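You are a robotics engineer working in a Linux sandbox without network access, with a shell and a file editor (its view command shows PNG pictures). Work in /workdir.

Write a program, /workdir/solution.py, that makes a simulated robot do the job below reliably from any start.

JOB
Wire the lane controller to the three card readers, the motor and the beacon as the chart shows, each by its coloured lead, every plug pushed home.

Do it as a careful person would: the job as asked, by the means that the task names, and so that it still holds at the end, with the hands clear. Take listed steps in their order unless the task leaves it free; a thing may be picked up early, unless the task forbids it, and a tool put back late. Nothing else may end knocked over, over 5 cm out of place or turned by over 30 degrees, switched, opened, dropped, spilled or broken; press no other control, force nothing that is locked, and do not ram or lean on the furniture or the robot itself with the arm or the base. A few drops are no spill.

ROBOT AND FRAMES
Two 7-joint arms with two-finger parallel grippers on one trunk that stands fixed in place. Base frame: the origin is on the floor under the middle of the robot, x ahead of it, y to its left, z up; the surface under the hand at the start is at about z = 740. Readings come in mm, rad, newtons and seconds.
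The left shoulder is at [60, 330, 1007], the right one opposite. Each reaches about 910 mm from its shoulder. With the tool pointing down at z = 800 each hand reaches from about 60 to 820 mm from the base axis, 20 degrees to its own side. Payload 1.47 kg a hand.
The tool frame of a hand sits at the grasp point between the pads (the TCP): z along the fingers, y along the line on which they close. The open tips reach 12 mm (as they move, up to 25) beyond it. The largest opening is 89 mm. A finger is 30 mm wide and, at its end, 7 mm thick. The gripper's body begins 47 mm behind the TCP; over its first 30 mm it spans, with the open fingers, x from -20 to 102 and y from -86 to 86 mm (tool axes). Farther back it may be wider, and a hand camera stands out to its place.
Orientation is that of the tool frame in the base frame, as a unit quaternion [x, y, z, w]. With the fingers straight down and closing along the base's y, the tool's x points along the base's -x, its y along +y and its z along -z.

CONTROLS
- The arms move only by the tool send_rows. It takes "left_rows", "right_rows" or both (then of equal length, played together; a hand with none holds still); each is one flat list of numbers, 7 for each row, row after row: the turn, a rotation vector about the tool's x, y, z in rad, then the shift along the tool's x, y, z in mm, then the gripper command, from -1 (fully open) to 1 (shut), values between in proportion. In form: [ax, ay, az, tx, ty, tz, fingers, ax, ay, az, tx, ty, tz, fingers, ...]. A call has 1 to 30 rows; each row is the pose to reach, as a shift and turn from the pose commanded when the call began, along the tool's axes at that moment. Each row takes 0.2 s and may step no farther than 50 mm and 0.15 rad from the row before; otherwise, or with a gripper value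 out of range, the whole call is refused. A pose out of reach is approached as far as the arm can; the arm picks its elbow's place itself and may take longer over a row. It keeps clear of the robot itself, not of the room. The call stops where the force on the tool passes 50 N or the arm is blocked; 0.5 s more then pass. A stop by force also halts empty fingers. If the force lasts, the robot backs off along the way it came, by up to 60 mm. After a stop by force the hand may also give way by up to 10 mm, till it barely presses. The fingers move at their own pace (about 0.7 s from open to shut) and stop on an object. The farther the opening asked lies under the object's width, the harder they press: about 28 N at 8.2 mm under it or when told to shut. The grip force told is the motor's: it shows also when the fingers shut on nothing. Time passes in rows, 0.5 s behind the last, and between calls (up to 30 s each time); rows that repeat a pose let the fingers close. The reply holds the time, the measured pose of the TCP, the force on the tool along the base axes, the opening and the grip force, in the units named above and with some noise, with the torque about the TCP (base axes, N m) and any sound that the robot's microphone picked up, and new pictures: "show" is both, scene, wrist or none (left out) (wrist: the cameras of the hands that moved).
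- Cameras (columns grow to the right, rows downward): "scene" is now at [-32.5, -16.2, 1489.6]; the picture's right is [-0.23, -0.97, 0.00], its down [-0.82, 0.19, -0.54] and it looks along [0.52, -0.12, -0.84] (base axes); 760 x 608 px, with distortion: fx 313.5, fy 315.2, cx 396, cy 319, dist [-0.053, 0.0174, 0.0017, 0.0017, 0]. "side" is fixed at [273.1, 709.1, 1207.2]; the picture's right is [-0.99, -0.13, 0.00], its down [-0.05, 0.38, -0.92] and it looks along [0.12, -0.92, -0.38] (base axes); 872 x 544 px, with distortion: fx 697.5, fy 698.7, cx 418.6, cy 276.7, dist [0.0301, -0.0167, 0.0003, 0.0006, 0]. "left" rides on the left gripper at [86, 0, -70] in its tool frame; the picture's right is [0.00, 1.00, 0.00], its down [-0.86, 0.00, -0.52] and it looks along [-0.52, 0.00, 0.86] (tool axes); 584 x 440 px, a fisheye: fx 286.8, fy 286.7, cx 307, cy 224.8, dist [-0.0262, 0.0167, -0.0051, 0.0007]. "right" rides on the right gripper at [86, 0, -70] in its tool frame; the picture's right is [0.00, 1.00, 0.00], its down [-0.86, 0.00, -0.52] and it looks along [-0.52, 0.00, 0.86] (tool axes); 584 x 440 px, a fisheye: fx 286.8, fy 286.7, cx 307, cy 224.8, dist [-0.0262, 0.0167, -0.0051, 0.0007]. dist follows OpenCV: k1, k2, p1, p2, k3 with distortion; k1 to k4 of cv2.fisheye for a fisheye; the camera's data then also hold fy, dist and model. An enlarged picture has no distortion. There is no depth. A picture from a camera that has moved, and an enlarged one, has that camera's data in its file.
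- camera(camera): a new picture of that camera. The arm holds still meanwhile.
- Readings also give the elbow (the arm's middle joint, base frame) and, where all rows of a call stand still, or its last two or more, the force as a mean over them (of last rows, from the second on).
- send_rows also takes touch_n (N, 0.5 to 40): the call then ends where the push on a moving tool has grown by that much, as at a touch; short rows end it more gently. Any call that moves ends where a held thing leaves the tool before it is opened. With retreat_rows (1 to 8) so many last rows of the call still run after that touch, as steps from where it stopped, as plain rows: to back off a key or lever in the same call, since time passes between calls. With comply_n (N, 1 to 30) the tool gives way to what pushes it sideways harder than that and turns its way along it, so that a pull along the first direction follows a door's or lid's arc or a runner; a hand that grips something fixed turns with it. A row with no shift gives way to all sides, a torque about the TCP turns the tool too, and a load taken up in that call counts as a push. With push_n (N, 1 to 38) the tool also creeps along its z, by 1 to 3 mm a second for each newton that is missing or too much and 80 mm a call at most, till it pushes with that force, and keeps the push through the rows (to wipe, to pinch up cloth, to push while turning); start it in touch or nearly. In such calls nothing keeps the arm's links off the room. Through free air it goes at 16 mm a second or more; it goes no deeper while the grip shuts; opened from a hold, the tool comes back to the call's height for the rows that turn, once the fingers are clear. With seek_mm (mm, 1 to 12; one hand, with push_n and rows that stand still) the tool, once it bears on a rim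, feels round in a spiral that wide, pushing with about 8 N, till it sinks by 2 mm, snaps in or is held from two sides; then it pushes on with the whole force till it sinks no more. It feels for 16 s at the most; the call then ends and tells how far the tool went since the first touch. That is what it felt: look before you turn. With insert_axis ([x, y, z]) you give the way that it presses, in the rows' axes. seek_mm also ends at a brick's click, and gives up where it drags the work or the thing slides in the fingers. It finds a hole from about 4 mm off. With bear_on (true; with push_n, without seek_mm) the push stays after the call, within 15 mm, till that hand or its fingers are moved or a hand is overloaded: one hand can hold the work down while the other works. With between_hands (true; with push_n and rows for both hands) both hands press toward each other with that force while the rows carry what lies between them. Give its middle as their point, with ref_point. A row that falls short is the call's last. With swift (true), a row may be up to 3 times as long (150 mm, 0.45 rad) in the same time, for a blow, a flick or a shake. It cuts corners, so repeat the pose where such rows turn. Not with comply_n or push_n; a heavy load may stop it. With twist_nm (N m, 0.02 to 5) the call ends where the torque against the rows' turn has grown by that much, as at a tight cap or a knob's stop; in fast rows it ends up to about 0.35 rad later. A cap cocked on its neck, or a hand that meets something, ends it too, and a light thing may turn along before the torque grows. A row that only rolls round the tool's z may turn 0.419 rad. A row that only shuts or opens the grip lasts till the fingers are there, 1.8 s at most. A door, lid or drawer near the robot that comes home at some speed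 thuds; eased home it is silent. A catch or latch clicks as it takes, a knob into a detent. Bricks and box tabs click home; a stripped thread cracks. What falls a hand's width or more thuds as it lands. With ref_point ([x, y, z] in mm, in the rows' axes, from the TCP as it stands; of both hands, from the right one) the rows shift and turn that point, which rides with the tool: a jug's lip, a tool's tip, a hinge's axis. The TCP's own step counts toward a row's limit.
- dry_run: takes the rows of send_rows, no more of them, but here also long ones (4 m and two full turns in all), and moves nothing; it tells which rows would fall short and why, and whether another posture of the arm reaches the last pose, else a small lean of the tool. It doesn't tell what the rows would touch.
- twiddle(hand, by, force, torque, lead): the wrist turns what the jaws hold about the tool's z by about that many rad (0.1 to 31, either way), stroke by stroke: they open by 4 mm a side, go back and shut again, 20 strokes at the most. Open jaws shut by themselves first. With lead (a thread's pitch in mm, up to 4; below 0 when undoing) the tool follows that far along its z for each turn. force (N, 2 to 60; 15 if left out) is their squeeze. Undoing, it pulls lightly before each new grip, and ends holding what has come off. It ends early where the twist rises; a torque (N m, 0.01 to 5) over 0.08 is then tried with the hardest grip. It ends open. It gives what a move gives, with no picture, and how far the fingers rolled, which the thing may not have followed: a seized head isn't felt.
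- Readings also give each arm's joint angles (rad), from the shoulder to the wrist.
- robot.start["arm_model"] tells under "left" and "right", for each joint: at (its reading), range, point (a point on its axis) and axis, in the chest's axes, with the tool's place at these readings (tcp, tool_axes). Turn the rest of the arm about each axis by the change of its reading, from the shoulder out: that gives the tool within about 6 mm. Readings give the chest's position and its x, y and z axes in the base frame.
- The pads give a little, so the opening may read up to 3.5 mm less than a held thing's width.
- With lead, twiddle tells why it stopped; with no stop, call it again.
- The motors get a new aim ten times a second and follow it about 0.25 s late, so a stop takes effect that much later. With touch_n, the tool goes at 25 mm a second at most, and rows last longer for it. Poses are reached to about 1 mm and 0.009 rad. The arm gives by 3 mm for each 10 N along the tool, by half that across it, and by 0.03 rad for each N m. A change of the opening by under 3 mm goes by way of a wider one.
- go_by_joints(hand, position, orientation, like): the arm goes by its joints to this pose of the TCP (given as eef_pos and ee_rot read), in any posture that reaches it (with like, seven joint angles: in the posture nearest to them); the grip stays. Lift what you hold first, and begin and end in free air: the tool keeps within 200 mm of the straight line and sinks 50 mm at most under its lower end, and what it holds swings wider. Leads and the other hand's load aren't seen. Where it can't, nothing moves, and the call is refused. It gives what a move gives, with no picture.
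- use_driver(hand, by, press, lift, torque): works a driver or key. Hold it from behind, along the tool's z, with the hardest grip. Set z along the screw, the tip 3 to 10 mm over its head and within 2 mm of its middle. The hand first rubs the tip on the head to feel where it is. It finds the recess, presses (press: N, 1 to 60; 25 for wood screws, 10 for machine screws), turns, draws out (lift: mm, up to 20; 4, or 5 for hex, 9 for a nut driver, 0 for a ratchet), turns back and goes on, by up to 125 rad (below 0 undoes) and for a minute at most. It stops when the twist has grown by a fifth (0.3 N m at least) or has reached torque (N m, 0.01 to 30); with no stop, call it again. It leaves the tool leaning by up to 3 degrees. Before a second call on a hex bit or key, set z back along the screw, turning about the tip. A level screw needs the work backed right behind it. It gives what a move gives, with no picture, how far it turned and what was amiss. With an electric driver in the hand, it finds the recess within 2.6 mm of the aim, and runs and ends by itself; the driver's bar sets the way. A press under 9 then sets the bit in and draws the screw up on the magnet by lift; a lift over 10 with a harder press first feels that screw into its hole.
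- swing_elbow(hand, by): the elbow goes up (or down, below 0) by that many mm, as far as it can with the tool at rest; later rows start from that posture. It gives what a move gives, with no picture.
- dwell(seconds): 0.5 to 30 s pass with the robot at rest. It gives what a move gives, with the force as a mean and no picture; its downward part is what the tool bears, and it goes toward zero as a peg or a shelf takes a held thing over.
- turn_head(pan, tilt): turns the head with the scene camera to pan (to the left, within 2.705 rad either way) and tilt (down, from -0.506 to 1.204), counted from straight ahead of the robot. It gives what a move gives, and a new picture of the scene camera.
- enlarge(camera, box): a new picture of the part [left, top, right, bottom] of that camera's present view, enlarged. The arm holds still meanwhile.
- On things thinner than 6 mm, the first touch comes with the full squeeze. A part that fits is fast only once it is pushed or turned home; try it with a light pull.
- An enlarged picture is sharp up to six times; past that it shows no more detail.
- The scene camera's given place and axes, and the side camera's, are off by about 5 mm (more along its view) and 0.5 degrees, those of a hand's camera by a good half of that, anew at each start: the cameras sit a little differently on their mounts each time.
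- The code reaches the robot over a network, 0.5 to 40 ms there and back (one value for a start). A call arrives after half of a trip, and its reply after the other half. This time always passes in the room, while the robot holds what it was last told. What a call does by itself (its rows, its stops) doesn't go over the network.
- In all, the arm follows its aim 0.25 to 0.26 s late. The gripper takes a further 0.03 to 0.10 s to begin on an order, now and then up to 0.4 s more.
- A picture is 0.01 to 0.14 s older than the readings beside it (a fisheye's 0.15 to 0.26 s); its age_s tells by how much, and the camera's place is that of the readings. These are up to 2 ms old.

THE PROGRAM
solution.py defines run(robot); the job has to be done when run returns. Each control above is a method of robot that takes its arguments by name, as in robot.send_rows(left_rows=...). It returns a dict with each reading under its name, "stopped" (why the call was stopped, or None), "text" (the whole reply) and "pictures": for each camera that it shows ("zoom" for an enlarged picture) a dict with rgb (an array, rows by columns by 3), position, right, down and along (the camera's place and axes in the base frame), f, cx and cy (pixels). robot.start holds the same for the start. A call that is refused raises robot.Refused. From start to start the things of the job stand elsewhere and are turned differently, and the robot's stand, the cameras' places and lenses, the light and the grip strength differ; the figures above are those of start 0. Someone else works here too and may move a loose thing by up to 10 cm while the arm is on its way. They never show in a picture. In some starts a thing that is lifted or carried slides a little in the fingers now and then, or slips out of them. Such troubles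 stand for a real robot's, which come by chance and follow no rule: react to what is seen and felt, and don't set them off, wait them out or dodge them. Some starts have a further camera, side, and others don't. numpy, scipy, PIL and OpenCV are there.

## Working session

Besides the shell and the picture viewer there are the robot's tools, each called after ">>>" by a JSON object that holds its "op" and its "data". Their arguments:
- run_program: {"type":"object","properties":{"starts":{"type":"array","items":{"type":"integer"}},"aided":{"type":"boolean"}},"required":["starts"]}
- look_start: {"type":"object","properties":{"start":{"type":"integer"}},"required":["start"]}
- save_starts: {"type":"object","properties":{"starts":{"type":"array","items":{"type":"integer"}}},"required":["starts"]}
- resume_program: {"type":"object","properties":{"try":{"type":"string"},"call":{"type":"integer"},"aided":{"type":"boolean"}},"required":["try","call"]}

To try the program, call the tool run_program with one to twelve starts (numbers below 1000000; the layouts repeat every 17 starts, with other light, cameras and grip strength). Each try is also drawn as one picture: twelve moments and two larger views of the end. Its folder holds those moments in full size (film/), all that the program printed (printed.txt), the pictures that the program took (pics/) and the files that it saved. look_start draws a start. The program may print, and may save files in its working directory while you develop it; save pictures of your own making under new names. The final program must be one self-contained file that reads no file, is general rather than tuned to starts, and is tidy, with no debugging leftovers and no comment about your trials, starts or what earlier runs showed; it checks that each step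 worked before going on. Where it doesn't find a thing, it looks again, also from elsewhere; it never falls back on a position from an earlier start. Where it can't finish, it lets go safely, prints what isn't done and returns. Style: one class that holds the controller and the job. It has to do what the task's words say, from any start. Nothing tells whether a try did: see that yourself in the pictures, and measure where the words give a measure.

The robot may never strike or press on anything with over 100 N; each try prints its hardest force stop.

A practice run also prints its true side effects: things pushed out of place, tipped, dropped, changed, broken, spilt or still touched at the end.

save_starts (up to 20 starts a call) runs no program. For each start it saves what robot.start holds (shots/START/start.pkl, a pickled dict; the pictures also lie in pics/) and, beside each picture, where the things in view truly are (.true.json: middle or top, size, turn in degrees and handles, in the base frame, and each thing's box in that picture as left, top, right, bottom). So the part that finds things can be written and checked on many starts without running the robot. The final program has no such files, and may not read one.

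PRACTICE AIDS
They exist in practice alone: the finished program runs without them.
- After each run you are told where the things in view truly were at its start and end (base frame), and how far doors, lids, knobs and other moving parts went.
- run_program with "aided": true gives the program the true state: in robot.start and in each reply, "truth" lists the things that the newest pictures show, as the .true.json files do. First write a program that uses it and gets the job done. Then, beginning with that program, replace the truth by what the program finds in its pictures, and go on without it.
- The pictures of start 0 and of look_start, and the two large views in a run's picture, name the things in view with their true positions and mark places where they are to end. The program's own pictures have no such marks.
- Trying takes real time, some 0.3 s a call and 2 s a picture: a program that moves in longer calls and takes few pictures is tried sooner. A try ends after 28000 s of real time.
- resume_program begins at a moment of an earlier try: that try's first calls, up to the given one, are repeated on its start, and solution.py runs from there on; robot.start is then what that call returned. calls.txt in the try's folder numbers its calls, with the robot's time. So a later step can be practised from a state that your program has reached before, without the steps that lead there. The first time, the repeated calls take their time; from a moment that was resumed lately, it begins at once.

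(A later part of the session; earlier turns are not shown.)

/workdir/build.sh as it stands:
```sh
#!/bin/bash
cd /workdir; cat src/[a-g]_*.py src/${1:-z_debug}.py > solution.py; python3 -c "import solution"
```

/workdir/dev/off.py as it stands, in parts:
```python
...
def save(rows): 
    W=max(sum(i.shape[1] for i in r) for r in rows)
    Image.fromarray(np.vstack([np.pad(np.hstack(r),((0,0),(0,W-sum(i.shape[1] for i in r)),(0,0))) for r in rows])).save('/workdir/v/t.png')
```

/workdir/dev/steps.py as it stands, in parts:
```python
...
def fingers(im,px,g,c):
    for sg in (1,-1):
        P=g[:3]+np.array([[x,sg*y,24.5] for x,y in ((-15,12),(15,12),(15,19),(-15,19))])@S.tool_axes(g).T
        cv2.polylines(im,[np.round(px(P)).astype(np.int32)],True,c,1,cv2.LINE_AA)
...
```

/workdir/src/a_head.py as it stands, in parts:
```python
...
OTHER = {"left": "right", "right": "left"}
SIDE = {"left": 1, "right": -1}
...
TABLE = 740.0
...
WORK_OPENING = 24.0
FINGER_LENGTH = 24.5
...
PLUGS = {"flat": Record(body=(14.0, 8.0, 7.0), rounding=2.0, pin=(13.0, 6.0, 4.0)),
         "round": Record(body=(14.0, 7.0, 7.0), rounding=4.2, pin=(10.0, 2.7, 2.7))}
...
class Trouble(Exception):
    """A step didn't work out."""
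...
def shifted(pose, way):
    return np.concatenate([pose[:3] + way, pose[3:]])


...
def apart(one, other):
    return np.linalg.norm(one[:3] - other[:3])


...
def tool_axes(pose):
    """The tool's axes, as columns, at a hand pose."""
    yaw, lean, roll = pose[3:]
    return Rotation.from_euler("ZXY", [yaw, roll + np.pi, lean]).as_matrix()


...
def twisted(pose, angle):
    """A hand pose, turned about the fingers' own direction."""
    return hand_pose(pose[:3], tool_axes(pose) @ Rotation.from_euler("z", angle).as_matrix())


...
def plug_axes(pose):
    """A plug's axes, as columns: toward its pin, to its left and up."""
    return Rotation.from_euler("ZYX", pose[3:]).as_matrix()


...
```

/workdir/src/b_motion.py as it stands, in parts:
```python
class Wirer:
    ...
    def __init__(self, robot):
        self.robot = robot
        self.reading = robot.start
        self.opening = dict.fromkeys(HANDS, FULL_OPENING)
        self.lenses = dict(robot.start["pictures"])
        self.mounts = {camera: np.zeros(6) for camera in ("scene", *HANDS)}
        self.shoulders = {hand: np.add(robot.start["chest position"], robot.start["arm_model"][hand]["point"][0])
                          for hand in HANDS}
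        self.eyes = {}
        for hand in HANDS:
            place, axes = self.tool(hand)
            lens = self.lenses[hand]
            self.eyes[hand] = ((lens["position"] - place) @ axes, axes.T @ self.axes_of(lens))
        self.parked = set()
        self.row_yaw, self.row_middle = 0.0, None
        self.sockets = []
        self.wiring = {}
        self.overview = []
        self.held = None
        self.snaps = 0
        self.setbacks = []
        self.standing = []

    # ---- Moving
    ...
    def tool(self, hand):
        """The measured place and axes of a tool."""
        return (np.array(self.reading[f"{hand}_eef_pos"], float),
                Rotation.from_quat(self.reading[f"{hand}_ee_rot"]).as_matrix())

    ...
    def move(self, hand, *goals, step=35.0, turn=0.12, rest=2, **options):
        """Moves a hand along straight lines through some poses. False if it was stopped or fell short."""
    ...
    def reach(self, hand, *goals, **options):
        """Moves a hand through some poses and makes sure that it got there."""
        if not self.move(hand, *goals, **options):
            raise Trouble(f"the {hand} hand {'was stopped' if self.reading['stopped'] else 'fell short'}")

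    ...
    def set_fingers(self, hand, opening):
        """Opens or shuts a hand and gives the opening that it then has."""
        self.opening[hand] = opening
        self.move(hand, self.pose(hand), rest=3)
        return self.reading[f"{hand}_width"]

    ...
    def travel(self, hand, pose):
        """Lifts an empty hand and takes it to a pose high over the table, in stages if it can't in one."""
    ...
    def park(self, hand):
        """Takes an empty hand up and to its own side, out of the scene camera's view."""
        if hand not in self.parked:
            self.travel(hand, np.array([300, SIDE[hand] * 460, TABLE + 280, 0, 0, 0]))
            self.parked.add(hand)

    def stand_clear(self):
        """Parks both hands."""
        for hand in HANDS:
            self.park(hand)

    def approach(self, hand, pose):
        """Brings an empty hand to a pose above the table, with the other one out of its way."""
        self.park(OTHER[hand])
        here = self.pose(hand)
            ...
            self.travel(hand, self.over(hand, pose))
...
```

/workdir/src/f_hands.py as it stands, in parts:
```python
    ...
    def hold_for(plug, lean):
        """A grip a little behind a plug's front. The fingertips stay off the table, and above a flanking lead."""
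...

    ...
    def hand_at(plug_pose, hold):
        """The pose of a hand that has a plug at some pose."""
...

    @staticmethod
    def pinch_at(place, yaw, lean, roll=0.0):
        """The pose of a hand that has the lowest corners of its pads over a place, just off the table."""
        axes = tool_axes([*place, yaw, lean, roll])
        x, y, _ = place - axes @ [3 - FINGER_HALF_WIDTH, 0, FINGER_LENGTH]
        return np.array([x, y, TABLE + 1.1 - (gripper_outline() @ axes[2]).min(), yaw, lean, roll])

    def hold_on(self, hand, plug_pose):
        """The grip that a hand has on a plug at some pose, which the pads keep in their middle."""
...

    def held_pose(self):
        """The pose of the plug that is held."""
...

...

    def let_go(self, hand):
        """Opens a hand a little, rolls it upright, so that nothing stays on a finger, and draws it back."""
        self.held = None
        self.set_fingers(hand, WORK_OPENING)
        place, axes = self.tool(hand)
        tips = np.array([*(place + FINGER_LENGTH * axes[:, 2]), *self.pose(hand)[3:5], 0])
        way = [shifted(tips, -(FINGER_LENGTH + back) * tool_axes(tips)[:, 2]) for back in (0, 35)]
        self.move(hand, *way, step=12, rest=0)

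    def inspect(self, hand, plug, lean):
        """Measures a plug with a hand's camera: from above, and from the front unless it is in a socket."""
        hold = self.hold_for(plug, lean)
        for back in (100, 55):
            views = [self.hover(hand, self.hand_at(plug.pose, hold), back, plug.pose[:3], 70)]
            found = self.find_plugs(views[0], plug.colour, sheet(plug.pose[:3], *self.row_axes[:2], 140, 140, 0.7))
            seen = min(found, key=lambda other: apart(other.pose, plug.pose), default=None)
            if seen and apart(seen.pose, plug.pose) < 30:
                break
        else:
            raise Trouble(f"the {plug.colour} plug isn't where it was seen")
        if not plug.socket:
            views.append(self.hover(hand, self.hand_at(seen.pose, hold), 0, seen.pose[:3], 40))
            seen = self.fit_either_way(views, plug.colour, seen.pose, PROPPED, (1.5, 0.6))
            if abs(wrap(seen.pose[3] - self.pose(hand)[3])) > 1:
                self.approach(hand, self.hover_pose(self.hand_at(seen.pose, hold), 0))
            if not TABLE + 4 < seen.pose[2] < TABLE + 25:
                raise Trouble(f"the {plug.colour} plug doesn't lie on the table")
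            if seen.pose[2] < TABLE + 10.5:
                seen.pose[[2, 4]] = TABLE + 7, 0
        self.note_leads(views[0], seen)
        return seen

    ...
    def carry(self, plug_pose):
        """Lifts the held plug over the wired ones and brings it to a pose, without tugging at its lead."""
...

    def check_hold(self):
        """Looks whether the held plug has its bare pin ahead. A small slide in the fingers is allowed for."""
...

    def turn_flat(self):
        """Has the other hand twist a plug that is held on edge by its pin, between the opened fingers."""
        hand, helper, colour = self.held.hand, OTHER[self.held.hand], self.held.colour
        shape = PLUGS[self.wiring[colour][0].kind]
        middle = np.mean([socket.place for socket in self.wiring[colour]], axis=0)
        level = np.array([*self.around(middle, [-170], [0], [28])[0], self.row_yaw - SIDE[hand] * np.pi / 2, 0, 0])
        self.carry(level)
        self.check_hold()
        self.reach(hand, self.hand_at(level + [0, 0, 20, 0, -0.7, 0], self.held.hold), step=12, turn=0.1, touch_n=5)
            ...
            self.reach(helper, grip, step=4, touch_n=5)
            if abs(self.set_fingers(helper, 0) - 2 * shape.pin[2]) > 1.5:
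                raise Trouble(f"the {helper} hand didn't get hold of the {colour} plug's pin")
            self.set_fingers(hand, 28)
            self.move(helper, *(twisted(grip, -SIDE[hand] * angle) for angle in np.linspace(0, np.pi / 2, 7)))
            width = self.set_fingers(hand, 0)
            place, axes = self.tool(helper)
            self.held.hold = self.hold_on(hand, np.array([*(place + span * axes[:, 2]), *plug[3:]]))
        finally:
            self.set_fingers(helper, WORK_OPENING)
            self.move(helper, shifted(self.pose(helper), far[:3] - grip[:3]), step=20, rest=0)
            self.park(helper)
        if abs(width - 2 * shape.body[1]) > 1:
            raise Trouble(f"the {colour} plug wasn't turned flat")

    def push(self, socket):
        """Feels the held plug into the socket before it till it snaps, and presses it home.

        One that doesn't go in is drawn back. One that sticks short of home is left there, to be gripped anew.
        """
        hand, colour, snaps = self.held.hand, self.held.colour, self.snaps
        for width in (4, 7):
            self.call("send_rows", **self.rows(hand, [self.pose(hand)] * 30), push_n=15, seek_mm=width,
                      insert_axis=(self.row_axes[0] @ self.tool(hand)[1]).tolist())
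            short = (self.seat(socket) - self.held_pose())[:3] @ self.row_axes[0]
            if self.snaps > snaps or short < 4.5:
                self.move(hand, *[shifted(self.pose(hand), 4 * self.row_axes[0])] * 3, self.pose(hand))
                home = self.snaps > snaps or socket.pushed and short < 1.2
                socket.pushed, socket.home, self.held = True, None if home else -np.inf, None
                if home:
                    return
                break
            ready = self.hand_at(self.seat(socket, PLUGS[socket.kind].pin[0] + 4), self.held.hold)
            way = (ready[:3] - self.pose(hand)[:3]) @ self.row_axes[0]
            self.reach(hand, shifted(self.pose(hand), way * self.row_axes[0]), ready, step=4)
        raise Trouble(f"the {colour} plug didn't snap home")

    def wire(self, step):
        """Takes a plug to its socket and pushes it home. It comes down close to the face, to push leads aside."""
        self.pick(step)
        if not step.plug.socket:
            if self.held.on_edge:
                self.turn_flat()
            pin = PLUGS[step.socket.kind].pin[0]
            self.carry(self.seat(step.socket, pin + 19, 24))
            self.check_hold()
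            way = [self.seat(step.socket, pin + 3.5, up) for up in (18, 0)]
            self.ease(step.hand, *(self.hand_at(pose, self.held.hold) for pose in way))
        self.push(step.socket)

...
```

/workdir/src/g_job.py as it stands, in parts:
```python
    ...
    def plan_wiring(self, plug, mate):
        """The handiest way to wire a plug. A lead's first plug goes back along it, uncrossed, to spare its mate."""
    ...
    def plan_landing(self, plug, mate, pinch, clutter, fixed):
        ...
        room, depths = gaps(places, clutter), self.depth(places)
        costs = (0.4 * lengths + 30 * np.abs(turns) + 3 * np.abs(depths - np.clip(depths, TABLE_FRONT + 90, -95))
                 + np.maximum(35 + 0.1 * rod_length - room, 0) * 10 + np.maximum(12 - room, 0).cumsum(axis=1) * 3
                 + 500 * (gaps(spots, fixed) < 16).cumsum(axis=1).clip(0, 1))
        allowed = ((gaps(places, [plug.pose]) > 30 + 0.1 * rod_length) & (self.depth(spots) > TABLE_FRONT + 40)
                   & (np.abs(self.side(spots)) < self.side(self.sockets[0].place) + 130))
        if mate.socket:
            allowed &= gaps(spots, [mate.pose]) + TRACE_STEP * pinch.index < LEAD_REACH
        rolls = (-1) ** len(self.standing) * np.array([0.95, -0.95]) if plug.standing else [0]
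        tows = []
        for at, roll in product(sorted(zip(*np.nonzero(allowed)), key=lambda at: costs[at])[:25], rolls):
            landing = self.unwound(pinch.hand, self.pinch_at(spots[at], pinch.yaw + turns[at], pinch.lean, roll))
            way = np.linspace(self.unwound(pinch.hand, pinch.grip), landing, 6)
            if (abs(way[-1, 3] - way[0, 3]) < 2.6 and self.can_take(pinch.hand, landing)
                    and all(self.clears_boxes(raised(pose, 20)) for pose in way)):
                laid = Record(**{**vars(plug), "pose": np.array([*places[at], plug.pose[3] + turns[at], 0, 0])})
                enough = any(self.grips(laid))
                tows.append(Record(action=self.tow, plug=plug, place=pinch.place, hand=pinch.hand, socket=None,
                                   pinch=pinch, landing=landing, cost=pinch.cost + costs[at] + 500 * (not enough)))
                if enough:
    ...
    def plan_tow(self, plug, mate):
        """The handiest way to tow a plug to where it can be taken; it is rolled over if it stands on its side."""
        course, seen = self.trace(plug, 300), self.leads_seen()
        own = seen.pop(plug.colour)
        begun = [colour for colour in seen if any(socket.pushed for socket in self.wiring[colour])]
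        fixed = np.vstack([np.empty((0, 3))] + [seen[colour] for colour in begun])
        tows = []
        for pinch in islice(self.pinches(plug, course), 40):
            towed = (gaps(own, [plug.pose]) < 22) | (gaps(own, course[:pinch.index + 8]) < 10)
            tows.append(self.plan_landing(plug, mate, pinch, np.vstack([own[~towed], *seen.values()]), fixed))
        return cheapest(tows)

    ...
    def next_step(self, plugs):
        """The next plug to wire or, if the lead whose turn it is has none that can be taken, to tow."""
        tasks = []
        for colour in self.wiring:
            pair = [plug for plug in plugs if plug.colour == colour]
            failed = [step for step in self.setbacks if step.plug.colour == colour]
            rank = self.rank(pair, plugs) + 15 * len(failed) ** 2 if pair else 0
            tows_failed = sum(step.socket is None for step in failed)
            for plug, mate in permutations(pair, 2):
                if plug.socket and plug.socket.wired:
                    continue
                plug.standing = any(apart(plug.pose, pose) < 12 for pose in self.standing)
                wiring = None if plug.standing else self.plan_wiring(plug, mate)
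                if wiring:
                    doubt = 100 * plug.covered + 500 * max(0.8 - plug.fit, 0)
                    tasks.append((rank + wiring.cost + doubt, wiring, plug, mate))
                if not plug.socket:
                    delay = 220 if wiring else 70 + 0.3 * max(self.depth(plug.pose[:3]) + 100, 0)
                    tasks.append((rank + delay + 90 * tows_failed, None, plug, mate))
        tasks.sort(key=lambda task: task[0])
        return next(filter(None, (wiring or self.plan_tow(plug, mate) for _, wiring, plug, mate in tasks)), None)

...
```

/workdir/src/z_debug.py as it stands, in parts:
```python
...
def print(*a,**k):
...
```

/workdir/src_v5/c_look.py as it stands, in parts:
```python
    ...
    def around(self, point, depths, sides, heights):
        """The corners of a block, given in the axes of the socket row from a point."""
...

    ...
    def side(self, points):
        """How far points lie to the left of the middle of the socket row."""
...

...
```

```bash
cd /workdir && R=$(ls -d runs/*_start* | tail -1); cut -c1-330 $R/log.txt; cut -c1-260 $R/moves.txt | sed 's/"left joints allow.*//; s/"right joints allow.*//' | head -70; ls $R/pics | grep png
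```

```text
#2 t423 survey wired 0101001111
      . green [465.2 246.  747.  254.1   0.    0. ] fit 0.89
      . green [426.6 255.8 747.  261.6   0.    0. ] fit 0.87
      . blue [554.6 199.8 747.  290.7   0.    0. ] fit 0.91
      . blue [513.9 186.7 747.  280.6   0.    0. ] fit 0.91
#2 t423 WIRE blue [513.9 186.7 747.  280.6   0.    0. ] fit 0.91 -> 0 left 0.26
   propped fit blue [512.9 186.7 748.4 279.5   1.1   0. ] fit 0.83
   propped fit blue [512.3 190.6 740.3 460.3  -7.1   0. ] fit 0.75
   #7 t432 inspected blue [512.9 186.7 747.  279.5   0.    0. ] fit 0.83
   #10 t437 lowered miss [-0.1 -0.7  0.4 -0.  -0.3 -0.4] [-0.2, -0.2, 0.9]
   #11 t439 took 14.0 asked 0 27.9
   held [-0.3 -0.6  0.   1.8  1.8  0. ] fit 0.84
      TRUE carried [ 0.5 -0.3 -0.2] 90
   #18 t457 took 7.9 asked 0 28.0
   fingers right 0 7.9 F [0.8, 0.0, -0.3] [-1.7, 0.0, 1.0] [([545.0, 254.0, 831.0], 130), ([563.0, 202.0, 747.0], 90)] [544.9 255.2 829.  -89.9 -40.    0. ]
   fingers left 28 28.1 F [0.2, 0.3, 0.2] [0.7, -0.3, 1.0] [([545.0, 254.0, 831.0], 130), ([563.0, 202.0, 747.0], 90)] [544.  255.  828.8 -89.8 -39.9   0. ]
   #22 t470 took 16.1 asked 0 28.2
   fingers left 0 16.1 F [2.6, 1.3, -0.1] [-2.2, -0.7, 0.6] [([545.0, 255.0, 830.0], 130), ([563.0, 202.0, 747.0], 90)] [544.4 255.2 828.9 -89.8 -39.8   0. ]
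   fingers right 24.0 24.3 F [0.3, 0.3, 0.1] [-0.7, -0.1, 0.0] [([544.0, 255.0, 830.0], 130), ([563.0, 202.0, 747.0], 90)] [544.  256.3 829.3 -89.9 -40.1   0. ]
   held [-0.2  0.4 -0.  -0.2 -1.3  0. ] fit 0.84
      TRUE carried [ 0.1  0.6 -0.2] 90
   snap stopped in row 19  [': [6.6, -0.4, 0.9]']
   #32 t498 pushed [1.  0.1 1.1 0.3 1.9 0. ] True None
#38 t504 survey wired 1101001111
      . green [470.8 258.  747.  247.5   0.    0. ] fit 0.89
      . green [428.5 255.9 747.  250.9   0.    0. ] fit 0.87
      . blue [562.5 220.6 747.  272.1   0.    0. ] fit 0.96
#38 t504 WIRE blue [562.5 220.6 747.  272.1   0.    0. ] fit 0.96 -> 5 left 0.26
   propped fit blue [562.  221.3 747.  272.5   3.6   0. ] fit 0.92
   propped fit blue [561.9 223.7 746.2 452.6   7.8   0. ] fit 0.80
   #43 t512 inspected blue [562.  221.3 747.  272.5   0.    0. ] fit 0.92
   #46 t517 lowered miss [ 0.6 -0.2  0.5 -0.  -0.  -0.1] [0.3, 0.0, -0.2]
   #47 t519 took 16.2 asked 0 28.0
   held [ 0.  -0.2  0.  -0.2 -0.5  0. ] fit 0.88
      TRUE carried [ 0.3 -0.4 -0.1] 90
   snap stopped in row 16  [': [9.3, -0.5, 1.4]']
   #53 t539 pushed [ 0.2 -0.4  1.4  0.3  3.4  0. ] True None
#59 t546 survey wired 1101011111
      . green [459.1 215.9 747.  208.    0.    0. ] fit 0.88 fl
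      . green [425.6 236.2 747.  188.8   0.    0. ] fit 0.87 fl
Not done: these leads aren't wired: green.
#3 t428.1 go_by_joints left 0 [464.1 297.9 904.7 -79.6  14.9   0. ] [-0.197, -0.157, 0.159, 2.421, 0.372, 0.873, -1.67] w 24.1 0.0 F [0.2, 0.8, 0.8] []
   goal [493.5 295.7 831.7 280.6  14.9   0. ]
#4 t429.9 send_rows left 6 [493.4 295.3 832.2 -79.   15.    0. ] [-0.178, 0.084, 0.169, 2.393, 0.403, 0.658, -1.709] w 24.1 0.0 F [-0.1, 0.8, -0.4] [
   goal [511.2 196.6 831.7 279.6  14.9   0. ]
#6 t432.1 send_rows left 6 [511.1 198.5 830.8 -80.5  14.6  -0.2] [-0.044, 0.169, 0.257, 2.306, 0.347, 0.609, -1.475] w 24.1 0.0 F [-0.8, 0.5, 0.4] [
   goal [511.1 197.3 830.8 279.5  14.9   0. ] [511.1 197.3 791.7 279.5  14.9   0. ]
#8 t434.1 send_rows left 5 [510.1 196.2 791.5 -80.6  15.1   0.1] [-0.042, 0.262, 0.269, 2.327, 0.379, 0.49, -1.52] w 24.1 0.1 F [0.0, -0.4, -0.6] [
   goal [511.1 197.3 770.7 279.5  14.9   0. ]
#9 t436.2 send_rows left 8 [511.9 197.7 771.2 -80.6  15.1   0.1] [-0.044, 0.321, 0.271, 2.323, 0.384, 0.438, -1.539] w 24.1 0.1 F [-0.2, 0.4, 0.5] [
   goal [511.1 197.3 769.7 279.5  14.9   0. ]
#10 t437.3 send_rows left 3 [511.  196.6 770.1 -80.6  14.6  -0.4] [-0.035, 0.325, 0.264, 2.318, 0.368, 0.447, -1.522] w 24.1 0.0 F [-0.2, -0.2, 0.9] [
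   goal [511.  196.6 770.1 -80.6  14.6  -0.4]
#11 t438.9 send_rows left 4 [511.1 196.6 770.2 -80.6  14.6  -0.3] [-0.035, 0.325, 0.264, 2.318, 0.368, 0.447, -1.522] w 14.0 27.9 F [0.5, -0.5, -0.2] [
   goal [511.  196.6 830.2 -80.6  14.6   0. ] [511.  196.6 830.2 -80.6  14.6   0. ] [544.  264.9 830.2 -89.9  14.6   0. ] [544.  264.9 830.2 -89.9  14.6   0. ] [544.  264.9 829.9 -89.9  14.6   0. ]
#12 t445.8 send_rows left 17 [544.2 265.1 829.4 -90.   14.7   0.2] [-0.154, 0.258, 0.208, 2.169, 0.307, 0.726, -1.756] w 14.0 27.7 F [-0.3, -0.3, 0.2] [
   goal [544.  276.8 838.2 -89.9  54.7   0. ]
#14 t448.6 send_rows left 10 [544.6 277.3 839.4 -89.9  54.5   0. ] [-0.52, 0.466, 0.293, 2.023, 0.881, 1.155, -2.386] w 14.0 27.8 F [0.2, -0.5, -0.2] [
#15 t451.5 go_by_joints right 0 [544.7 139.4 926.2 -89.6 -50.1   0.1] [0.014, 0.604, 0.75, 1.775, 0.723, 0.487, 1.546] w 23.9 0.0 F [0.5, 0.2, -0.3] []
   goal [544.7 208.2 868.3 -89.9 -50.1   0. ]
#16 t453.6 send_rows right 8 [545.  208.8 867.8 -90.  -50.1  -0.1] [0.23, 0.824, 0.668, 1.593, 0.66, 0.368, 1.593] w 23.9 0.0 F [0.2, 0.9, 0.1] [
   goal [544.7 223.5 855.5 -89.9 -50.1   0. ]
#17 t455.6 send_rows right 7 [545.2 223.1 856.2 -90.  -50.1  -0.1] [0.276, 0.871, 0.649, 1.543, 0.646, 0.358, 1.606] w 23.9 0.1 F [0.6, 1.1, 0.5] [
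   goal [545.2 223.1 856.2 -90.  -50.1  -0.1]
#18 t457.1 send_rows right 4 [544.9 223.1 856.2 -90.  -50.1  -0.1] [0.276, 0.871, 0.649, 1.543, 0.646, 0.358, 1.606] w 7.9 28.0 F [-0.4, -0.4, -0.1] [
   goal [544.8 277.2 839.5 -89.9  54.5   0.1]
#19 t459.3 send_rows left 4 [543.9 277.  839.4 -89.8  54.5   0.1] [-0.52, 0.463, 0.293, 2.03, 0.885, 1.152, -2.389] w 28.1 0.1 F [-0.3, -0.6, -0.2] [
   goal [544.7 223.5 855.5 -89.9 -50.1  -0. ] [544.7 223.5 855.5 -80.1 -49.1  11.5] [544.7 223.5 855.5 -69.6 -46.   22.6] [544.7 223.5 855.5 -57.2 -40.2  32.9] [544.7 223.5 855.5 -41.9 -30.9  41.6] [544.7 223.5 855.5 -22.6 -17.2  47.8] [544.7 223.5 855.5   0.1
#20 t464.0 send_rows right 17 [544.1 222.3 854.9 -48.1 -34.4  38.3] [0.166, 0.939, 0.792, 1.571, 0.351, 0.304, 0.85] w 7.9 28.5 F [0.6, -0.1, -0.2] [
#21 t467.9 send_rows right 17 [545.1 224.6 855.9  -0.5  -0.5  49.9] [0.101, 1.004, 0.88, 1.571, 0.126, 0.29, 0.382] w 7.9 27.8 F [-0.5, -0.4, -0.6] [
   goal [543.9 277.  839.5 -89.9  54.5   0. ]
#22 t469.6 send_rows left 4 [544.3 277.1 839.5 -89.8  54.4   0.1] [-0.52, 0.461, 0.293, 2.03, 0.887, 1.15, -2.388] w 16.1 28.2 F [2.9, 0.2, -0.6] [
   goal [544.6 224.7 856.1  -0.4  -0.6  49.9]
#23 t471.9 send_rows right 4 [545.1 224.6 856.4   0.1   0.2  50.1] [0.099, 1.004, 0.881, 1.574, 0.124, 0.283, 0.377] w 24.3 0.2 F [-0.5, -0.5, -0.5] [
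   goal [545.3 140.2 927.    0.1   0.2  50.1]
#24 t474.3 send_rows right 6 [545.4 139.2 925.8  -0.1   0.1  50.1] [-0.244, 0.812, 1.077, 1.819, 0.147, 0.37, 0.356] w 24.3 0.1 F [-0.4, 0.6, -0.6] [
#25 t476.7 go_by_joints right 0 [ 300.1 -459.7 1020.    -0.     0.     0.1] [-0.476, -0.723, -0.014, 2.499, -0.009, 1.365, -0.485] w 24.3 0.1 F [-0.5, -0.5, -1.1] []
   goal [544.1 265.7 829.  -89.9  14.5   0. ] [544.1 265.7 829.  -89.9  14.5   0. ] [644.6 430.  829.    0.1  14.5   0. ] [658.7 430.  829.    0.1  14.5   0. ] [658.7 430.  824.5   0.1  14.5   0. ]
#26 t482.2 send_rows left 16 [584.7 333.3 827.6 -52.8  14.5  -0.2] [-0.141, 0.3, 0.082, 2.136, 0.342, 0.595, -1.258] w 16.1 27.7 F [0.2, -0.1, -0.4] [
#27 t488.4 send_rows left 15 [659.1 429.3 825.2  -0.1  14.4   0.2] [0.01, 0.492, -0.195, 1.899, 0.253, 0.525, -0.356] w 16.1 27.7 F [0.3, -0.2, 0.5] [
   goal [674.2 430.  818.5   0.1  14.5   0. ] [674.2 430.  801.5   0.1  14.5   0. ]
#29 t491.5 send_rows left 12 [674.6 430.4 801.3  -0.   14.4  -0.3] [-0.014, 0.579, -0.168, 1.834, 0.279, 0.501, -0.374] w 16.1 27.7 F [-0.4, -0.1, 0.4] [
   goal [674.2 430.  800.5   0.1  14.5   0. ]
#30 t492.6 send_rows left 3 [673.5 429.9 800.3  -0.1  14.3   0.1] [-0.003, 0.578, -0.175, 1.84, 0.271, 0.497, -0.363] w 16.1 27.7 F [-0.4, 0.8, 0.4] [
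#31 t496.7 send_rows left 30 [692.3 429.9 801.9   0.4  12.6   0.2] [0.002, 0.641, -0.187, 1.717, 0.248, 0.586, -0.325] w 16.1 28.3 F [-0.8, -0.2, 0.9] [
   goal [696.3 429.9 801.9   0.4  12.6   0.2] [696.3 429.9 801.9   0.4  12.6   0.2] [696.3 429.9 801.9   0.4  12.6   0.2] [692.3 429.9 801.9   0.4  12.6   0.2]
#32 t498.4 send_rows left 6 [692.4 430.  801.9   0.4  12.5   0.2] [0.0, 0.642, -0.187, 1.714, 0.248, 0.59, -0.325] w 16.1 28.0 F [-3.4, -1.4, 0.9] [
   goal [692.4 430.  801.9   0.4  12.5   0.2]
#33 t499.9 send_rows left 4 [693.3 429.5 801.7   0.3  12.6   0.2] [0.0, 0.642, -0.185, 1.714, 0.25, 0.588, -0.326] w 24.5 0.0 F [0.7, -0.2, -0.5] [
   goal [693.3 429.6 801.7   0.3  12.6   0. ] [685.6 429.6 835.9   0.3  12.6   0. ]
#34 t501.2 send_rows left 4 [685.4 430.3 834.7   0.3  12.6   0.2] [0.01, 0.564, -0.201, 1.74, 0.229, 0.641, -0.314] w 24.5 0.1 F [-0.1, 0.5, -0.1] [
   goal [685.4 430.3 864.7   0.3  12.6   0.2] [655.8 425.5 905.    0.3  12.6   0.2]
#35 t502.4 send_rows left 3 [655.3 424.8 904.    0.3  12.6   0.2] [0.044, 0.363, -0.234, 1.831, 0.169, 0.744, -0.274] w 24.5 0.0 F [0.7, 0.6, -0.3] [
#36 t504.3 go_by_joints left 0 [ 299.6  459.7 1019.5   -0.2    0.2    0.1] [-0.476, -0.728, -0.014, 2.506, -0.01, 1.36, -0.489] w 24.5 0.1 F [0.4, 0.0, 0.0] []
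#39 t508.5 go_by_joints left 0 [528.5 330.8 905.2 -88.   14.9  -0. ] [-0.098, 0.082, -0.01, 2.14, 0.319, 0.965, -1.834] w 24.5 0.0 F [-0.5, -0.4, 0.6] []
   goal [558.5 331.3 831.7 272.1  14.9   0. ]
#40 t510.2 send_rows left 6 [559.3 332.6 831.  -88.1  15.   -0.1] [-0.049, 0.298, -0.049, 2.086, 0.382, 0.812, -1.902] w 24.5 0.0 F [-0.5, 1.0, 0.0] [
   goal [561.7 232.1 831.7 272.4  14.9   0. ]
#42 t512.2 send_rows left 6 [560.6 230.9 832.8 -87.6  15.    0. ] [0.084, 0.297, 0.03, 2.098, 0.372, 0.742, -1.688] w 24.5 0.1 F [-0.3, -0.2, 0.3] [
   goal [561.6 232.1 832.8 272.5  14.9   0. ] [561.6 232.1 791.7 272.5  14.9   0. ]
#44 t514.1 send_rows left 5 [562.  232.  790.7 -87.6  14.9  -0.1] [0.075, 0.387, 0.047, 2.105, 0.403, 0.648, -1.733] w 24.5 0.0 F [0.4, 0.0, -0.5] [
   goal [561.6 232.1 770.7 272.5  14.9   0. ]
#45 t516.1 send_rows left 7 [561.8 233.  771.4 -87.6  14.9  -0.1] [0.066, 0.429, 0.058, 2.108, 0.419, 0.604, -1.756] w 24.5 0.1 F [0.1, -0.3, -0.1] [
   goal [561.6 232.1 769.7 272.5  14.9   0. ]
#46 t517.2 send_rows left 3 [562.2 231.9 770.2 -87.6  14.9  -0.1] [0.068, 0.435, 0.058, 2.105, 0.419, 0.6, -1.754] w 24.5 0.0 F [0.3, 0.0, -0.2] [
   goal [562.2 231.9 770.2 -87.6  14.9  -0.1]
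#47 t518.7 send_rows left 4 [562.1 231.8 770.3 -87.5  14.9   0.4] [0.068, 0.431, 0.059, 2.114, 0.422, 0.588, -1.758] w 16.2 28.0 F [0.2, -0.2, 0.9] [
   goal [562.3 231.8 831.3 -87.5  14.9   0. ] [562.3 231.8 831.3 -87.5  14.9   0. ] [643.8  79.8 831.3   0.1  14.9   0. ] [657.6  79.8 831.3   0.1  14.9   0. ] [657.6  79.8 827.3   0.1  14.9   0. ]
#48 t529.9 send_rows left 28 [657.8  80.4 826.4  -0.   14.7   0. ] [0.749, 0.642, -0.386, 1.693, 0.197, 0.62, 0.312] w 16.2 27.7 F [-0.1, 0.6, -0.3] [
   goal [673.1  79.9 821.3   0.1  14.9   0. ] [673.1  79.9 804.3   0.1  14.9   0. ]
#50 t532.9 send_rows left 12 [673.6  80.7 803.6   0.5  15.1   0.1] [0.716, 0.723, -0.367, 1.628, 0.213, 0.597, 0.311] w 16.2 27.6 F [0.4, 0.4, 0.1] [
250_zoom.png
251_zoom.png
255_zoom.png
257_zoom.png
263_zoom.png
270_right.png
270_scene.png
272_left.png
272_scene.png
276_left.png
276_scene.png
278_right.png
278_scene.png
283_zoom.png
293_zoom.png
294_zoom.png
297_zoom.png
299_zoom.png
306_zoom.png
315_zoom.png
316_zoom.png
```

```bash
cd /workdir && rm -f v/t.png; python3 - <<'PY'
from PIL import Image
import numpy as np
R='runs/037_start1081/pics/'
L=[Image.open(R+n).convert('RGB') for n in ('270_right.png','272_left.png','276_left.png','278_right.png')]
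S=[Image.open(R+n).convert('RGB').crop((130,120,450,360)).resize((584,440),Image.LANCZOS) for n in ('270_scene.png','276_scene.png')]
Image.fromarray(np.vstack([np.hstack([S[0],L[0],L[1]]),np.hstack([S[1],L[3],L[2]])])).save('v/t.png')
PY
```

```text
(no output)
```

View /workdir/v/t.png

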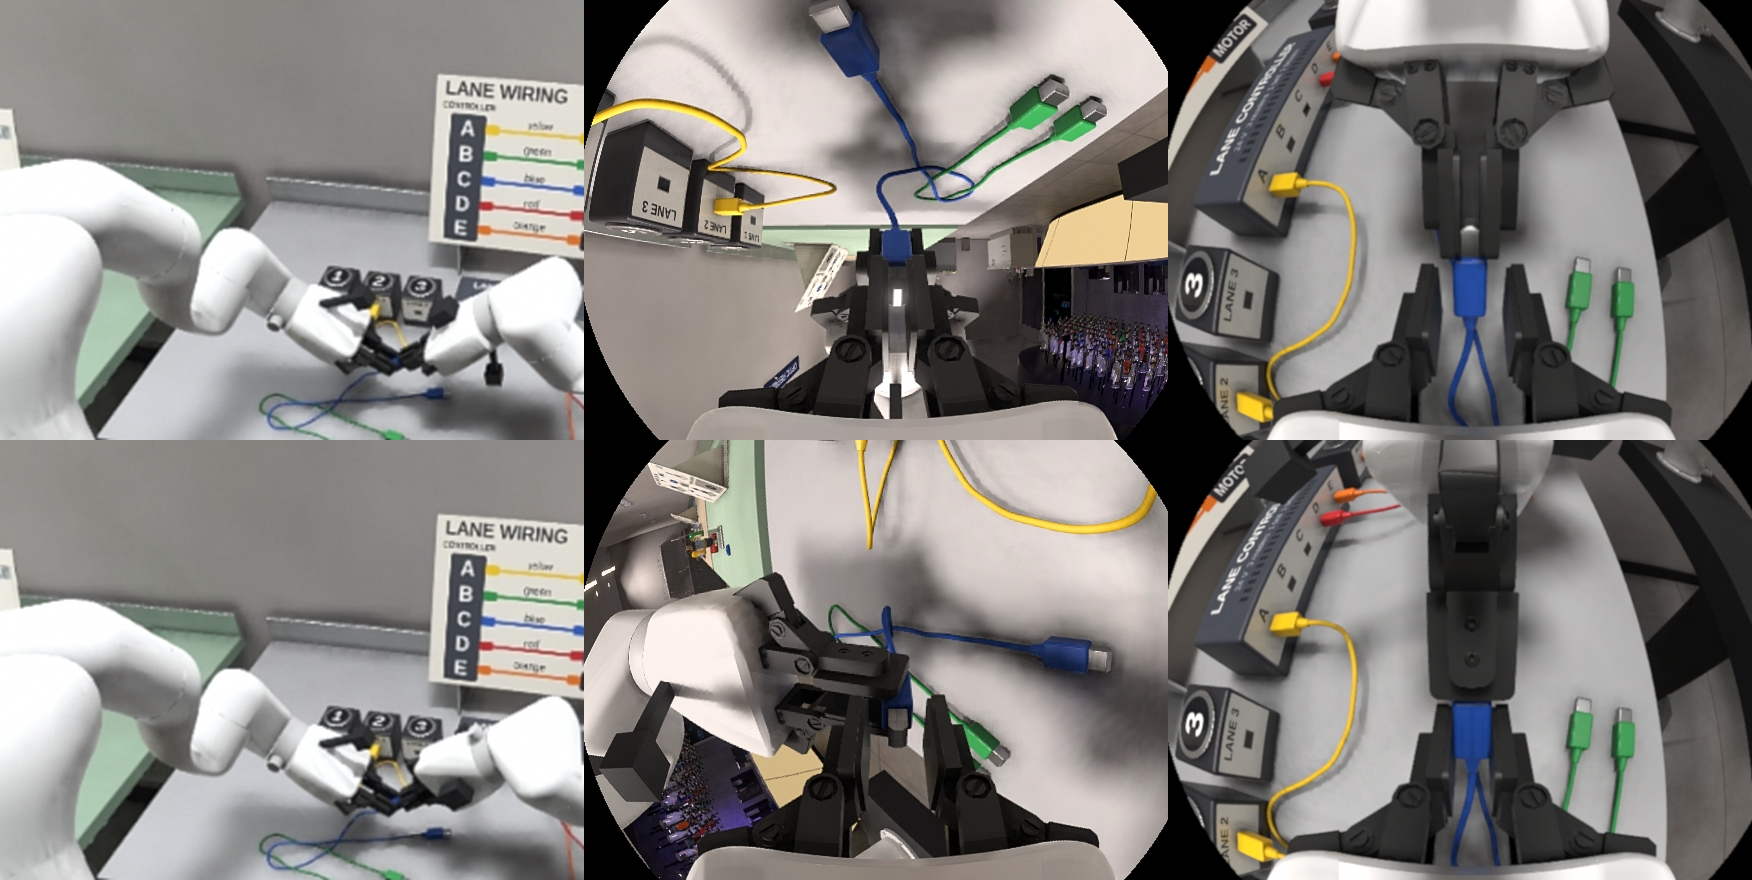

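```bash
cd /workdir && python3 - <<'PY'
p='src/f_hands.py'; s=open(p).read()
old=s[s.index('    def turn_flat(self):'):s.index('    def push(self, socket):')]
new='''    def offer(self):
        """Holds a plug up in front of its lead's sockets, with its pin toward the other hand."""
        middle = np.mean([socket.place for socket in self.wiring[self.held.colour]], axis=0)
        place = self.around(middle, [-170], [-0.25 * middle[1]], [28])[0]
        level = np.array([*place, self.row_yaw - SIDE[self.held.hand] * np.pi / 2, 0, 0])
        self.carry(level)
        self.check_hold()
        tipped = level + [0, 0, 20, 0, -0.7, 0]
        self.reach(self.held.hand, self.hand_at(tipped, self.held.hold), step=12, turn=0.1, touch_n=5)

    def turn_flat(self):
        """Turns a plug that is offered on edge: the other hand twists it by its pin between the opened fingers."""
        hand, helper, colour, pose = self.held.hand, OTHER[self.held.hand], self.held.colour, self.held_pose()
        shape = PLUGS["flat"]
        span = shape.body[0] + 3 + FINGER_LENGTH
        far, near, grip = (self.hand_at(pose, Record(lean=-np.pi / 2, offset=[0, 0, span + back]))
                           for back in (110, 20, 0))
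        self.opening[helper] = WORK_OPENING
        try:
            self.travel(helper, far)
            self.reach(helper, near, step=20, rest=3)
            self.reach(helper, grip, step=4, touch_n=5)
            if abs(self.set_fingers(helper, 0) - 2 * shape.pin[2]) > 1.5:
                raise Trouble(f"the {helper} hand didn't get hold of the {colour} plug's pin")
            self.set_fingers(hand, WORK_OPENING + 4)
            self.reach(helper, *(twisted(grip, -SIDE[hand] * angle) for angle in np.linspace(0, np.pi / 2, 7)))
            place, axes = self.tool(helper)
            self.held.hold = self.hold_on(hand, np.array([*(place + span * axes[:, 2]), *pose[3:]]))
        finally:
            width = self.set_fingers(hand, 0)
            self.let_go(helper, 110)
            self.park(helper)
        if abs(width - 2 * shape.body[1]) > 1:
            raise Trouble(f"the {colour} plug wasn't turned flat")

'''
s=s.replace(old,new)
s=s.replace('''            if self.held.on_edge:
                self.turn_flat()''','''            if self.held.on_edge:
                self.offer()
                self.turn_flat()''')
old=s[s.index('    def let_go(self, hand):'):s.index('    def inspect(self')]
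s=s.replace(old,'''    def let_go(self, hand, back=35):
        """Opens a hand a little and draws it back along its fingers."""
        self.set_fingers(hand, WORK_OPENING)
        self.move(hand, shifted(self.pose(hand), -back * self.tool(hand)[1][:, 2]), step=12, rest=0)

''')
s=s.replace('''    def pinch_at(place, yaw, lean, roll=0.0):''','''    def pinch_at(place, yaw, lean):''')
s=s.replace('tool_axes([*place, yaw, lean, roll])','tool_axes([*place, yaw, lean, 0])').replace('.min(), yaw, lean, roll])','.min(), yaw, lean, 0])')
open(p,'w').write(s)
p='src/g_job.py'; s=open(p).read()
s=s.replace('''        rolls = (-1) ** len(self.standing) * np.array([0.95, -0.95]) if plug.standing else [0]
''','')
s=s.replace('''        for at, roll in product(sorted(zip(*np.nonzero(allowed)), key=lambda at: costs[at])[:25], rolls):''','''        for at in sorted(zip(*np.nonzero(allowed)), key=lambda at: costs[at])[:25]:''')
s=s.replace('pinch.yaw + turns[at], pinch.lean, roll))','pinch.yaw + turns[at], pinch.lean))')
s=s.replace('''"""The handiest way to tow a plug to where it can be taken; it is rolled over if it stands on its side."""''','''"""The handiest way to tow a plug to where it can be taken."""''')
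s=s.replace('''                plug.standing = any(apart(plug.pose, pose) < 12 for pose in self.standing)
                wiring = None if plug.standing else self.plan_wiring(plug, mate)
''','''                wiring = self.plan_wiring(plug, mate)
''')
s=s.replace('''        finally:
            self.let_go(step.hand)''','''        finally:
            self.held = None
            self.let_go(step.hand)''')
open(p,'w').write(s)
p='src/b_motion.py'; s=open(p).read()
s=s.replace('''        self.standing = []
''','')
open(p,'w').write(s)
PY
grep -n standing src/[a-g]*.py; awk 'length>120' src/[a-g]*.py
cat > src/z_exp.py <<'PY'


np.set_printoptions(precision=2,suppress=True,linewidth=220)
def run(robot):
    w=saved(robot); w.snaps=0
    rows=w.rows
    for hand,x,y,lean in (('left',395,0,0.42),('left',395,195,0.42),('left',545,195,0.1),('left',545,0,0.26),('right',395,0,0.42),('right',395,195,0.1),('right',545,120,0.1),('right',545,0,0.42)):
        w.stand_clear()
        hold=w.hold_for(Record(flanked=False,kind='flat'),lean)
        level=np.array([x,y,TABLE+88,-SIDE[hand]*np.pi/2,0,0])
        w.opening[hand]=16
        try:
            w.approach(hand,w.hand_at(level*[1,1,1,0,1,1],hold))
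            w.reach(hand,w.hand_at(level,hold))
            w.held=Record(hand=hand,colour='yellow',hold=hold)
            w.reach(hand,w.hand_at(level+[0,0,0,0,-0.7,0],hold),turn=0.1)
            sf=w.set_fingers
            def fake(h,o):
                sf(h,(16 if h==hand else 8) if o==0 else o)
                if o==0: print('   ',h,w.reading[h+'_joint angles'],w.reading['left_force'],w.reading['right_force'],w.reading[h+'_elbow'])
                if o==0 and h!=hand: print('   ',h,'miss',w.pose(h)[:3]-w.held_pose()[:3]-41.5*plug_axes(w.held_pose())[:,0])
                return 16 if h==hand else 8
            w.set_fingers=fake
            w.turn_flat()
            print(hand,x,y,lean,'ok')
        except (Trouble,robot.Refused) as e: print(hand,x,y,lean,e,w.reading['text'][-300:])
        w.__dict__.pop('set_fingers',0)
        w.let_go(hand)
PY
dev/exp.sh 033_start1081 52
```

```text
(no output)
```

>>> {"op": "resume_program", "data": {"try": "033_start1081", "call": 50}}

```text
start 1081: the program ran to its end; ended at 413 s after 150 calls; force stops 0; side effects: none; picture: runs/038_start1081/film.png
truly, at the start (base frame, mm): yellow lead middle [650.0, 191.0, 743.0]; yellow plug middle [632.0, 53.0, 747.0], turned -179.0 degrees; yellow plug middle [672.0, 54.0, 747.0], turned -179.0 degrees; green lead middle [478.0, 383.0, 745.0]; green plug middle [427.0, 254.0, 747.0], turned 171.0 degrees; green plug middle [465.0, 245.0, 747.0], turned 164.0 degrees; blue lead middle [494.0, 339.0, 753.0]; blue plug middle [514.0, 185.0, 748.0], turned -120.0 degrees; blue plug middle [555.0, 198.0, 748.0], turned -114.0 degrees; red lead middle [372.0, -70.0, 736.0]; red plug middle [430.0, 54.0, 747.0], turned -34.0 degrees; red plug middle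 [463.0, 31.0, 747.0], turned -34.0 degrees; orange lead middle [642.0, -183.0, 743.0]; orange plug middle [577.0, -66.0, 747.0], turned 28.0 degrees; orange plug middle [612.0, -47.0, 747.0], turned 28.0 degrees
truly, at the end (base frame, mm): yellow lead middle [650.0, 191.0, 743.0]; yellow plug middle [632.0, 53.0, 747.0], turned -179.0 degrees; yellow plug middle [672.0, 54.0, 747.0], turned -179.0 degrees; green lead middle [478.0, 383.0, 745.0]; green plug middle [427.0, 254.0, 747.0], turned 171.0 degrees; green plug middle [465.0, 245.0, 747.0], turned 164.0 degrees; blue lead middle [494.0, 339.0, 753.0]; blue plug middle [514.0, 185.0, 748.0], turned -120.0 degrees; blue plug middle [555.0, 198.0, 748.0], turned -114.0 degrees; red lead middle [372.0, -70.0, 736.0]; red plug middle [430.0, 54.0, 747.0], turned -34.0 degrees; red plug middle [463.0, 31.0, 747.0], turned -34.0 degrees; orange lead middle [642.0, -183.0, 743.0]; orange plug middle [577.0, -66.0, 747.0], turned 28.0 degrees; orange plug middle [612.0, -47.0, 747.0], turned 28.0 degrees
    right [1.276, 0.045, -0.808, 2.525, 1.492, 0.778, 0.796] [-1.0, 0.5, -0.9] [-0.2, 0.0, 0.0] [111.4, -292.3, 1296.5]
    right miss [ 0.94 -0.13  1.07]
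    left [0.948, 0.232, -0.604, 2.524, 1.738, 1.138, -2.644] [0.0, 0.4, 0.1] [-0.4, 0.4, 0.7] [147.1, 257.9, 1282.7]
left 395 0 0.42 ok
    right [-0.002, 0.609, 1.03, 2.107, 1.37, 0.082, 0.99] [-0.3, -1.3, -0.1] [-0.3, -0.8, -0.8] [250.6, -283.9, 1232.3]
    right miss [-1.51  0.57  0.17]
    left [1.283, -1.541, -1.838, 2.604, -0.682, 0.822, -1.368] [0.3, -0.1, 0.8] [0.3, 0.6, -0.1] [27.6, 628.9, 1002.5]
left 395 195 0.42 ok
    right [0.14, 0.764, 0.675, 1.71, 0.794, 0.379, 1.429] [0.4, 0.3, 0.3] [0.0, 0.2, -0.4] [285.7, -268.5, 1189.0]
    right miss [1.   1.59 0.46]
    left [-0.36, 0.374, 0.328, 2.105, 0.88, 0.953, -2.25] [0.0, -0.6, 0.7] [-0.9, -0.7, 1.1] [209.3, 369.0, 1262.8]
left 545 195 0.1 ok
    right [-0.209, 0.471, 0.597, 2.049, 1.033, 0.672, 1.031] [0.2, -0.5, -0.6] [0.0, 0.3, 0.5] [236.4, -334.0, 1248.9]
    right miss [ 0.31  2.17 -1.21]
    left [-0.819, 1.175, 1.243, 2.119, -0.298, 0.358, -1.272] [1.0, 0.0, 1.0] [-0.1, -0.8, 0.2] [283.4, 496.5, 1105.4]
left 545 0 0.26 ok
    left [1.288, 0.045, -0.815, 2.532, 1.511, 0.777, 0.789] [0.5, 0.0, 0.7] [-0.2, 0.1, 0.8] [112.6, 293.2, 1296.6]
    left miss [-1.   -0.44 -0.41]
    right [0.935, 0.227, -0.59, 2.52, 1.728, 1.127, -2.639] [-0.1, 0.0, -0.1] [0.6, -0.1, 0.6] [148.5, -259.0, 1281.7]
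right 395 0 0.42 ok
    left [-0.038, -0.049, -0.12, 2.609, 1.025, 1.075, 0.675] [-0.2, 0.1, -1.0] [-0.2, -0.5, 0.5] [97.8, 336.8, 1301.7]
    left miss [ 0.67 -0.43 -0.04]
    right [-0.101, 0.796, 0.998, 2.196, -0.272, -0.054, -0.742] [-0.6, 0.7, -0.4] [-0.8, 1.0, -0.8] [294.4, -306.2, 1192.0]
right 395 195 0.1 ok
    left [-0.349, 0.372, 0.433, 2.117, 0.977, 0.911, 0.913] [-1.2, -0.8, -1.3] [-0.1, 0.2, 0.1] [209.4, 361.5, 1265.1]
    left miss [-1.4   0.39  0.13]
    right [-0.204, 0.843, 0.935, 1.888, 0.258, 0.304, -1.401] [0.5, -0.3, 0.5] [-0.3, 0.2, 0.9] [303.0, -338.4, 1179.6]
right 545 120 0.1 ok
    left [-0.225, 0.468, 0.604, 2.053, 1.019, 0.684, 1.044] [0.3, -0.1, -0.8] [0.8, -0.2, 0.3] [234.1, 342.4, 1247.6]
    left miss [ 0.42  1.42 -0.09]
    right [-0.922, 1.473, 1.299, 2.107, -0.552, 0.401, -1.216] [0.9, 0.7, -0.2] [-0.3, 1.0, -0.4] [278.6, -532.5, 1019.3]
right 545 0 0.42 ok
```

```bash
cd /workdir && ./build.sh z_debug
```

```text
(no output)
```

>>> {"op": "run_program", "data": {"starts": [1111,1116]}}

```text
start 1111: the program ran to its end; ended at 792 s after 404 calls; force stops 0; side effects: none; picture: runs/039_start1111/film.png
truly, at the start (base frame, mm): yellow lead middle [685.0, 290.0, 751.0]; yellow plug middle [641.0, 162.0, 747.0], turned 163.0 degrees; yellow plug middle [680.0, 150.0, 747.0], turned 163.0 degrees; green lead middle [384.0, 302.0, 740.0]; green plug middle [431.0, 171.0, 747.0], turned -152.0 degrees; green plug middle [466.0, 190.0, 747.0], turned -152.0 degrees; blue lead middle [601.0, 261.0, 743.0]; blue plug middle [521.0, 127.0, 747.0], turned 157.0 degrees; blue plug middle [557.0, 111.0, 747.0], turned 157.0 degrees; red lead middle [502.0, -267.0, 743.0]; red plug middle [492.0, -131.0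, 747.0], turned -4.0 degrees; red plug middle [532.0, -134.0, 747.0], turned -4.0 degrees; orange lead middle [583.0, -122.0, 743.0]; orange plug middle [592.0, 17.0, 747.0], turned -19.0 degrees; orange plug middle [630.0, 4.0, 747.0], turned -19.0 degrees
truly, at the end (base frame, mm): yellow lead middle [604.0, 178.0, 759.0]; yellow plug middle [702.0, 299.0, 780.0], turned -89.0 degrees; yellow plug middle [702.0, 122.0, 780.0], turned -91.0 degrees; green lead middle [571.0, 146.0, 757.0]; green plug middle [702.0, 76.0, 780.0], turned -90.0 degrees; green plug middle [702.0, 220.0, 780.0], turned -90.0 degrees; blue lead middle [609.0, 205.0, 767.0]; blue plug middle [702.0, 380.0, 780.0], turned -89.0 degrees; blue plug middle [702.0, 30.0, 781.0], turned -90.0 degrees; red lead middle [604.0, -177.0, 759.0]; red plug middle [701.0, -16.0, 780.0], turned -89.0 degrees; red plug middle [701.0, -300.0, 780.0], turned -90.0 degrees; orange lead middle [572.0, -126.0, 758.0]; orange plug middle [701.0, -62.0, 781.0], turned -90.0 degrees; orange plug middle [700.0, -180.0, 781.0], turned -90.0 degrees
Done: every plug is home.
steps 20 tows 6 setbacks 4 leant 0 refused 0

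start 1116: the program ran to its end; ended at 513 s after 267 calls; force stops 0; side effects: none; picture: runs/039_start1116/film.png
truly, at the start (base frame, mm): yellow lead middle [498.0, 185.0, 743.0]; yellow plug middle [532.0, 47.0, 747.0], turned -160.0 degrees; yellow plug middle [567.0, 67.0, 747.0], turned -155.0 degrees; green lead middle [395.0, 205.0, 744.0]; green plug middle [336.0, 79.0, 747.0], turned 160.0 degrees; green plug middle [371.0, 69.0, 749.0], turned 161.0 degrees; blue lead middle [402.0, 94.0, 743.0]; blue plug middle [476.0, -43.0, 747.0], turned -145.0 degrees; blue plug middle [510.0, -20.0, 747.0], turned -145.0 degrees; red lead middle [413.0, -206.0, 743.0]; red plug middle [354.0, -82.0, 747.0], turned 17.0 degrees; red plug middle [392.0, -71.0, 747.0], turned 17.0 degrees; orange lead middle [514.0, -317.0, 743.0]; orange plug middle [498.0, -180.0, 747.0], turned -2.0 degrees; orange plug middle [538.0, -181.0, 747.0], turned -2.0 degrees
truly, at the end (base frame, mm): yellow lead middle [473.0, 161.0, 756.0]; yellow plug middle [602.0, 73.0, 780.0], turned -91.0 degrees; yellow plug middle [602.0, 250.0, 780.0], turned -89.0 degrees; green lead middle [470.0, 101.0, 760.0]; green plug middle [602.0, 26.0, 781.0], turned -90.0 degrees; green plug middle [602.0, 170.0, 780.0], turned -90.0 degrees; blue lead middle [480.0, 156.0, 759.0]; blue plug middle [602.0, -20.0, 780.0], turned -90.0 degrees; blue plug middle [602.0, 330.0, 780.0], turned -89.0 degrees; red lead middle [499.0, -213.0, 758.0]; red plug middle [601.0, -66.0, 780.0], turned -90.0 degrees; red plug middle [601.0, -350.0, 781.0], turned -90.0 degrees; orange lead middle [470.0, -182.0, 757.0]; orange plug middle [601.0, -112.0, 780.0], turned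 -89.0 degrees; orange plug middle [600.0, -230.0, 780.0], turned -90.0 degrees
Done: every plug is home.
steps 10 tows 0 setbacks 0 leant 0 refused 0
```

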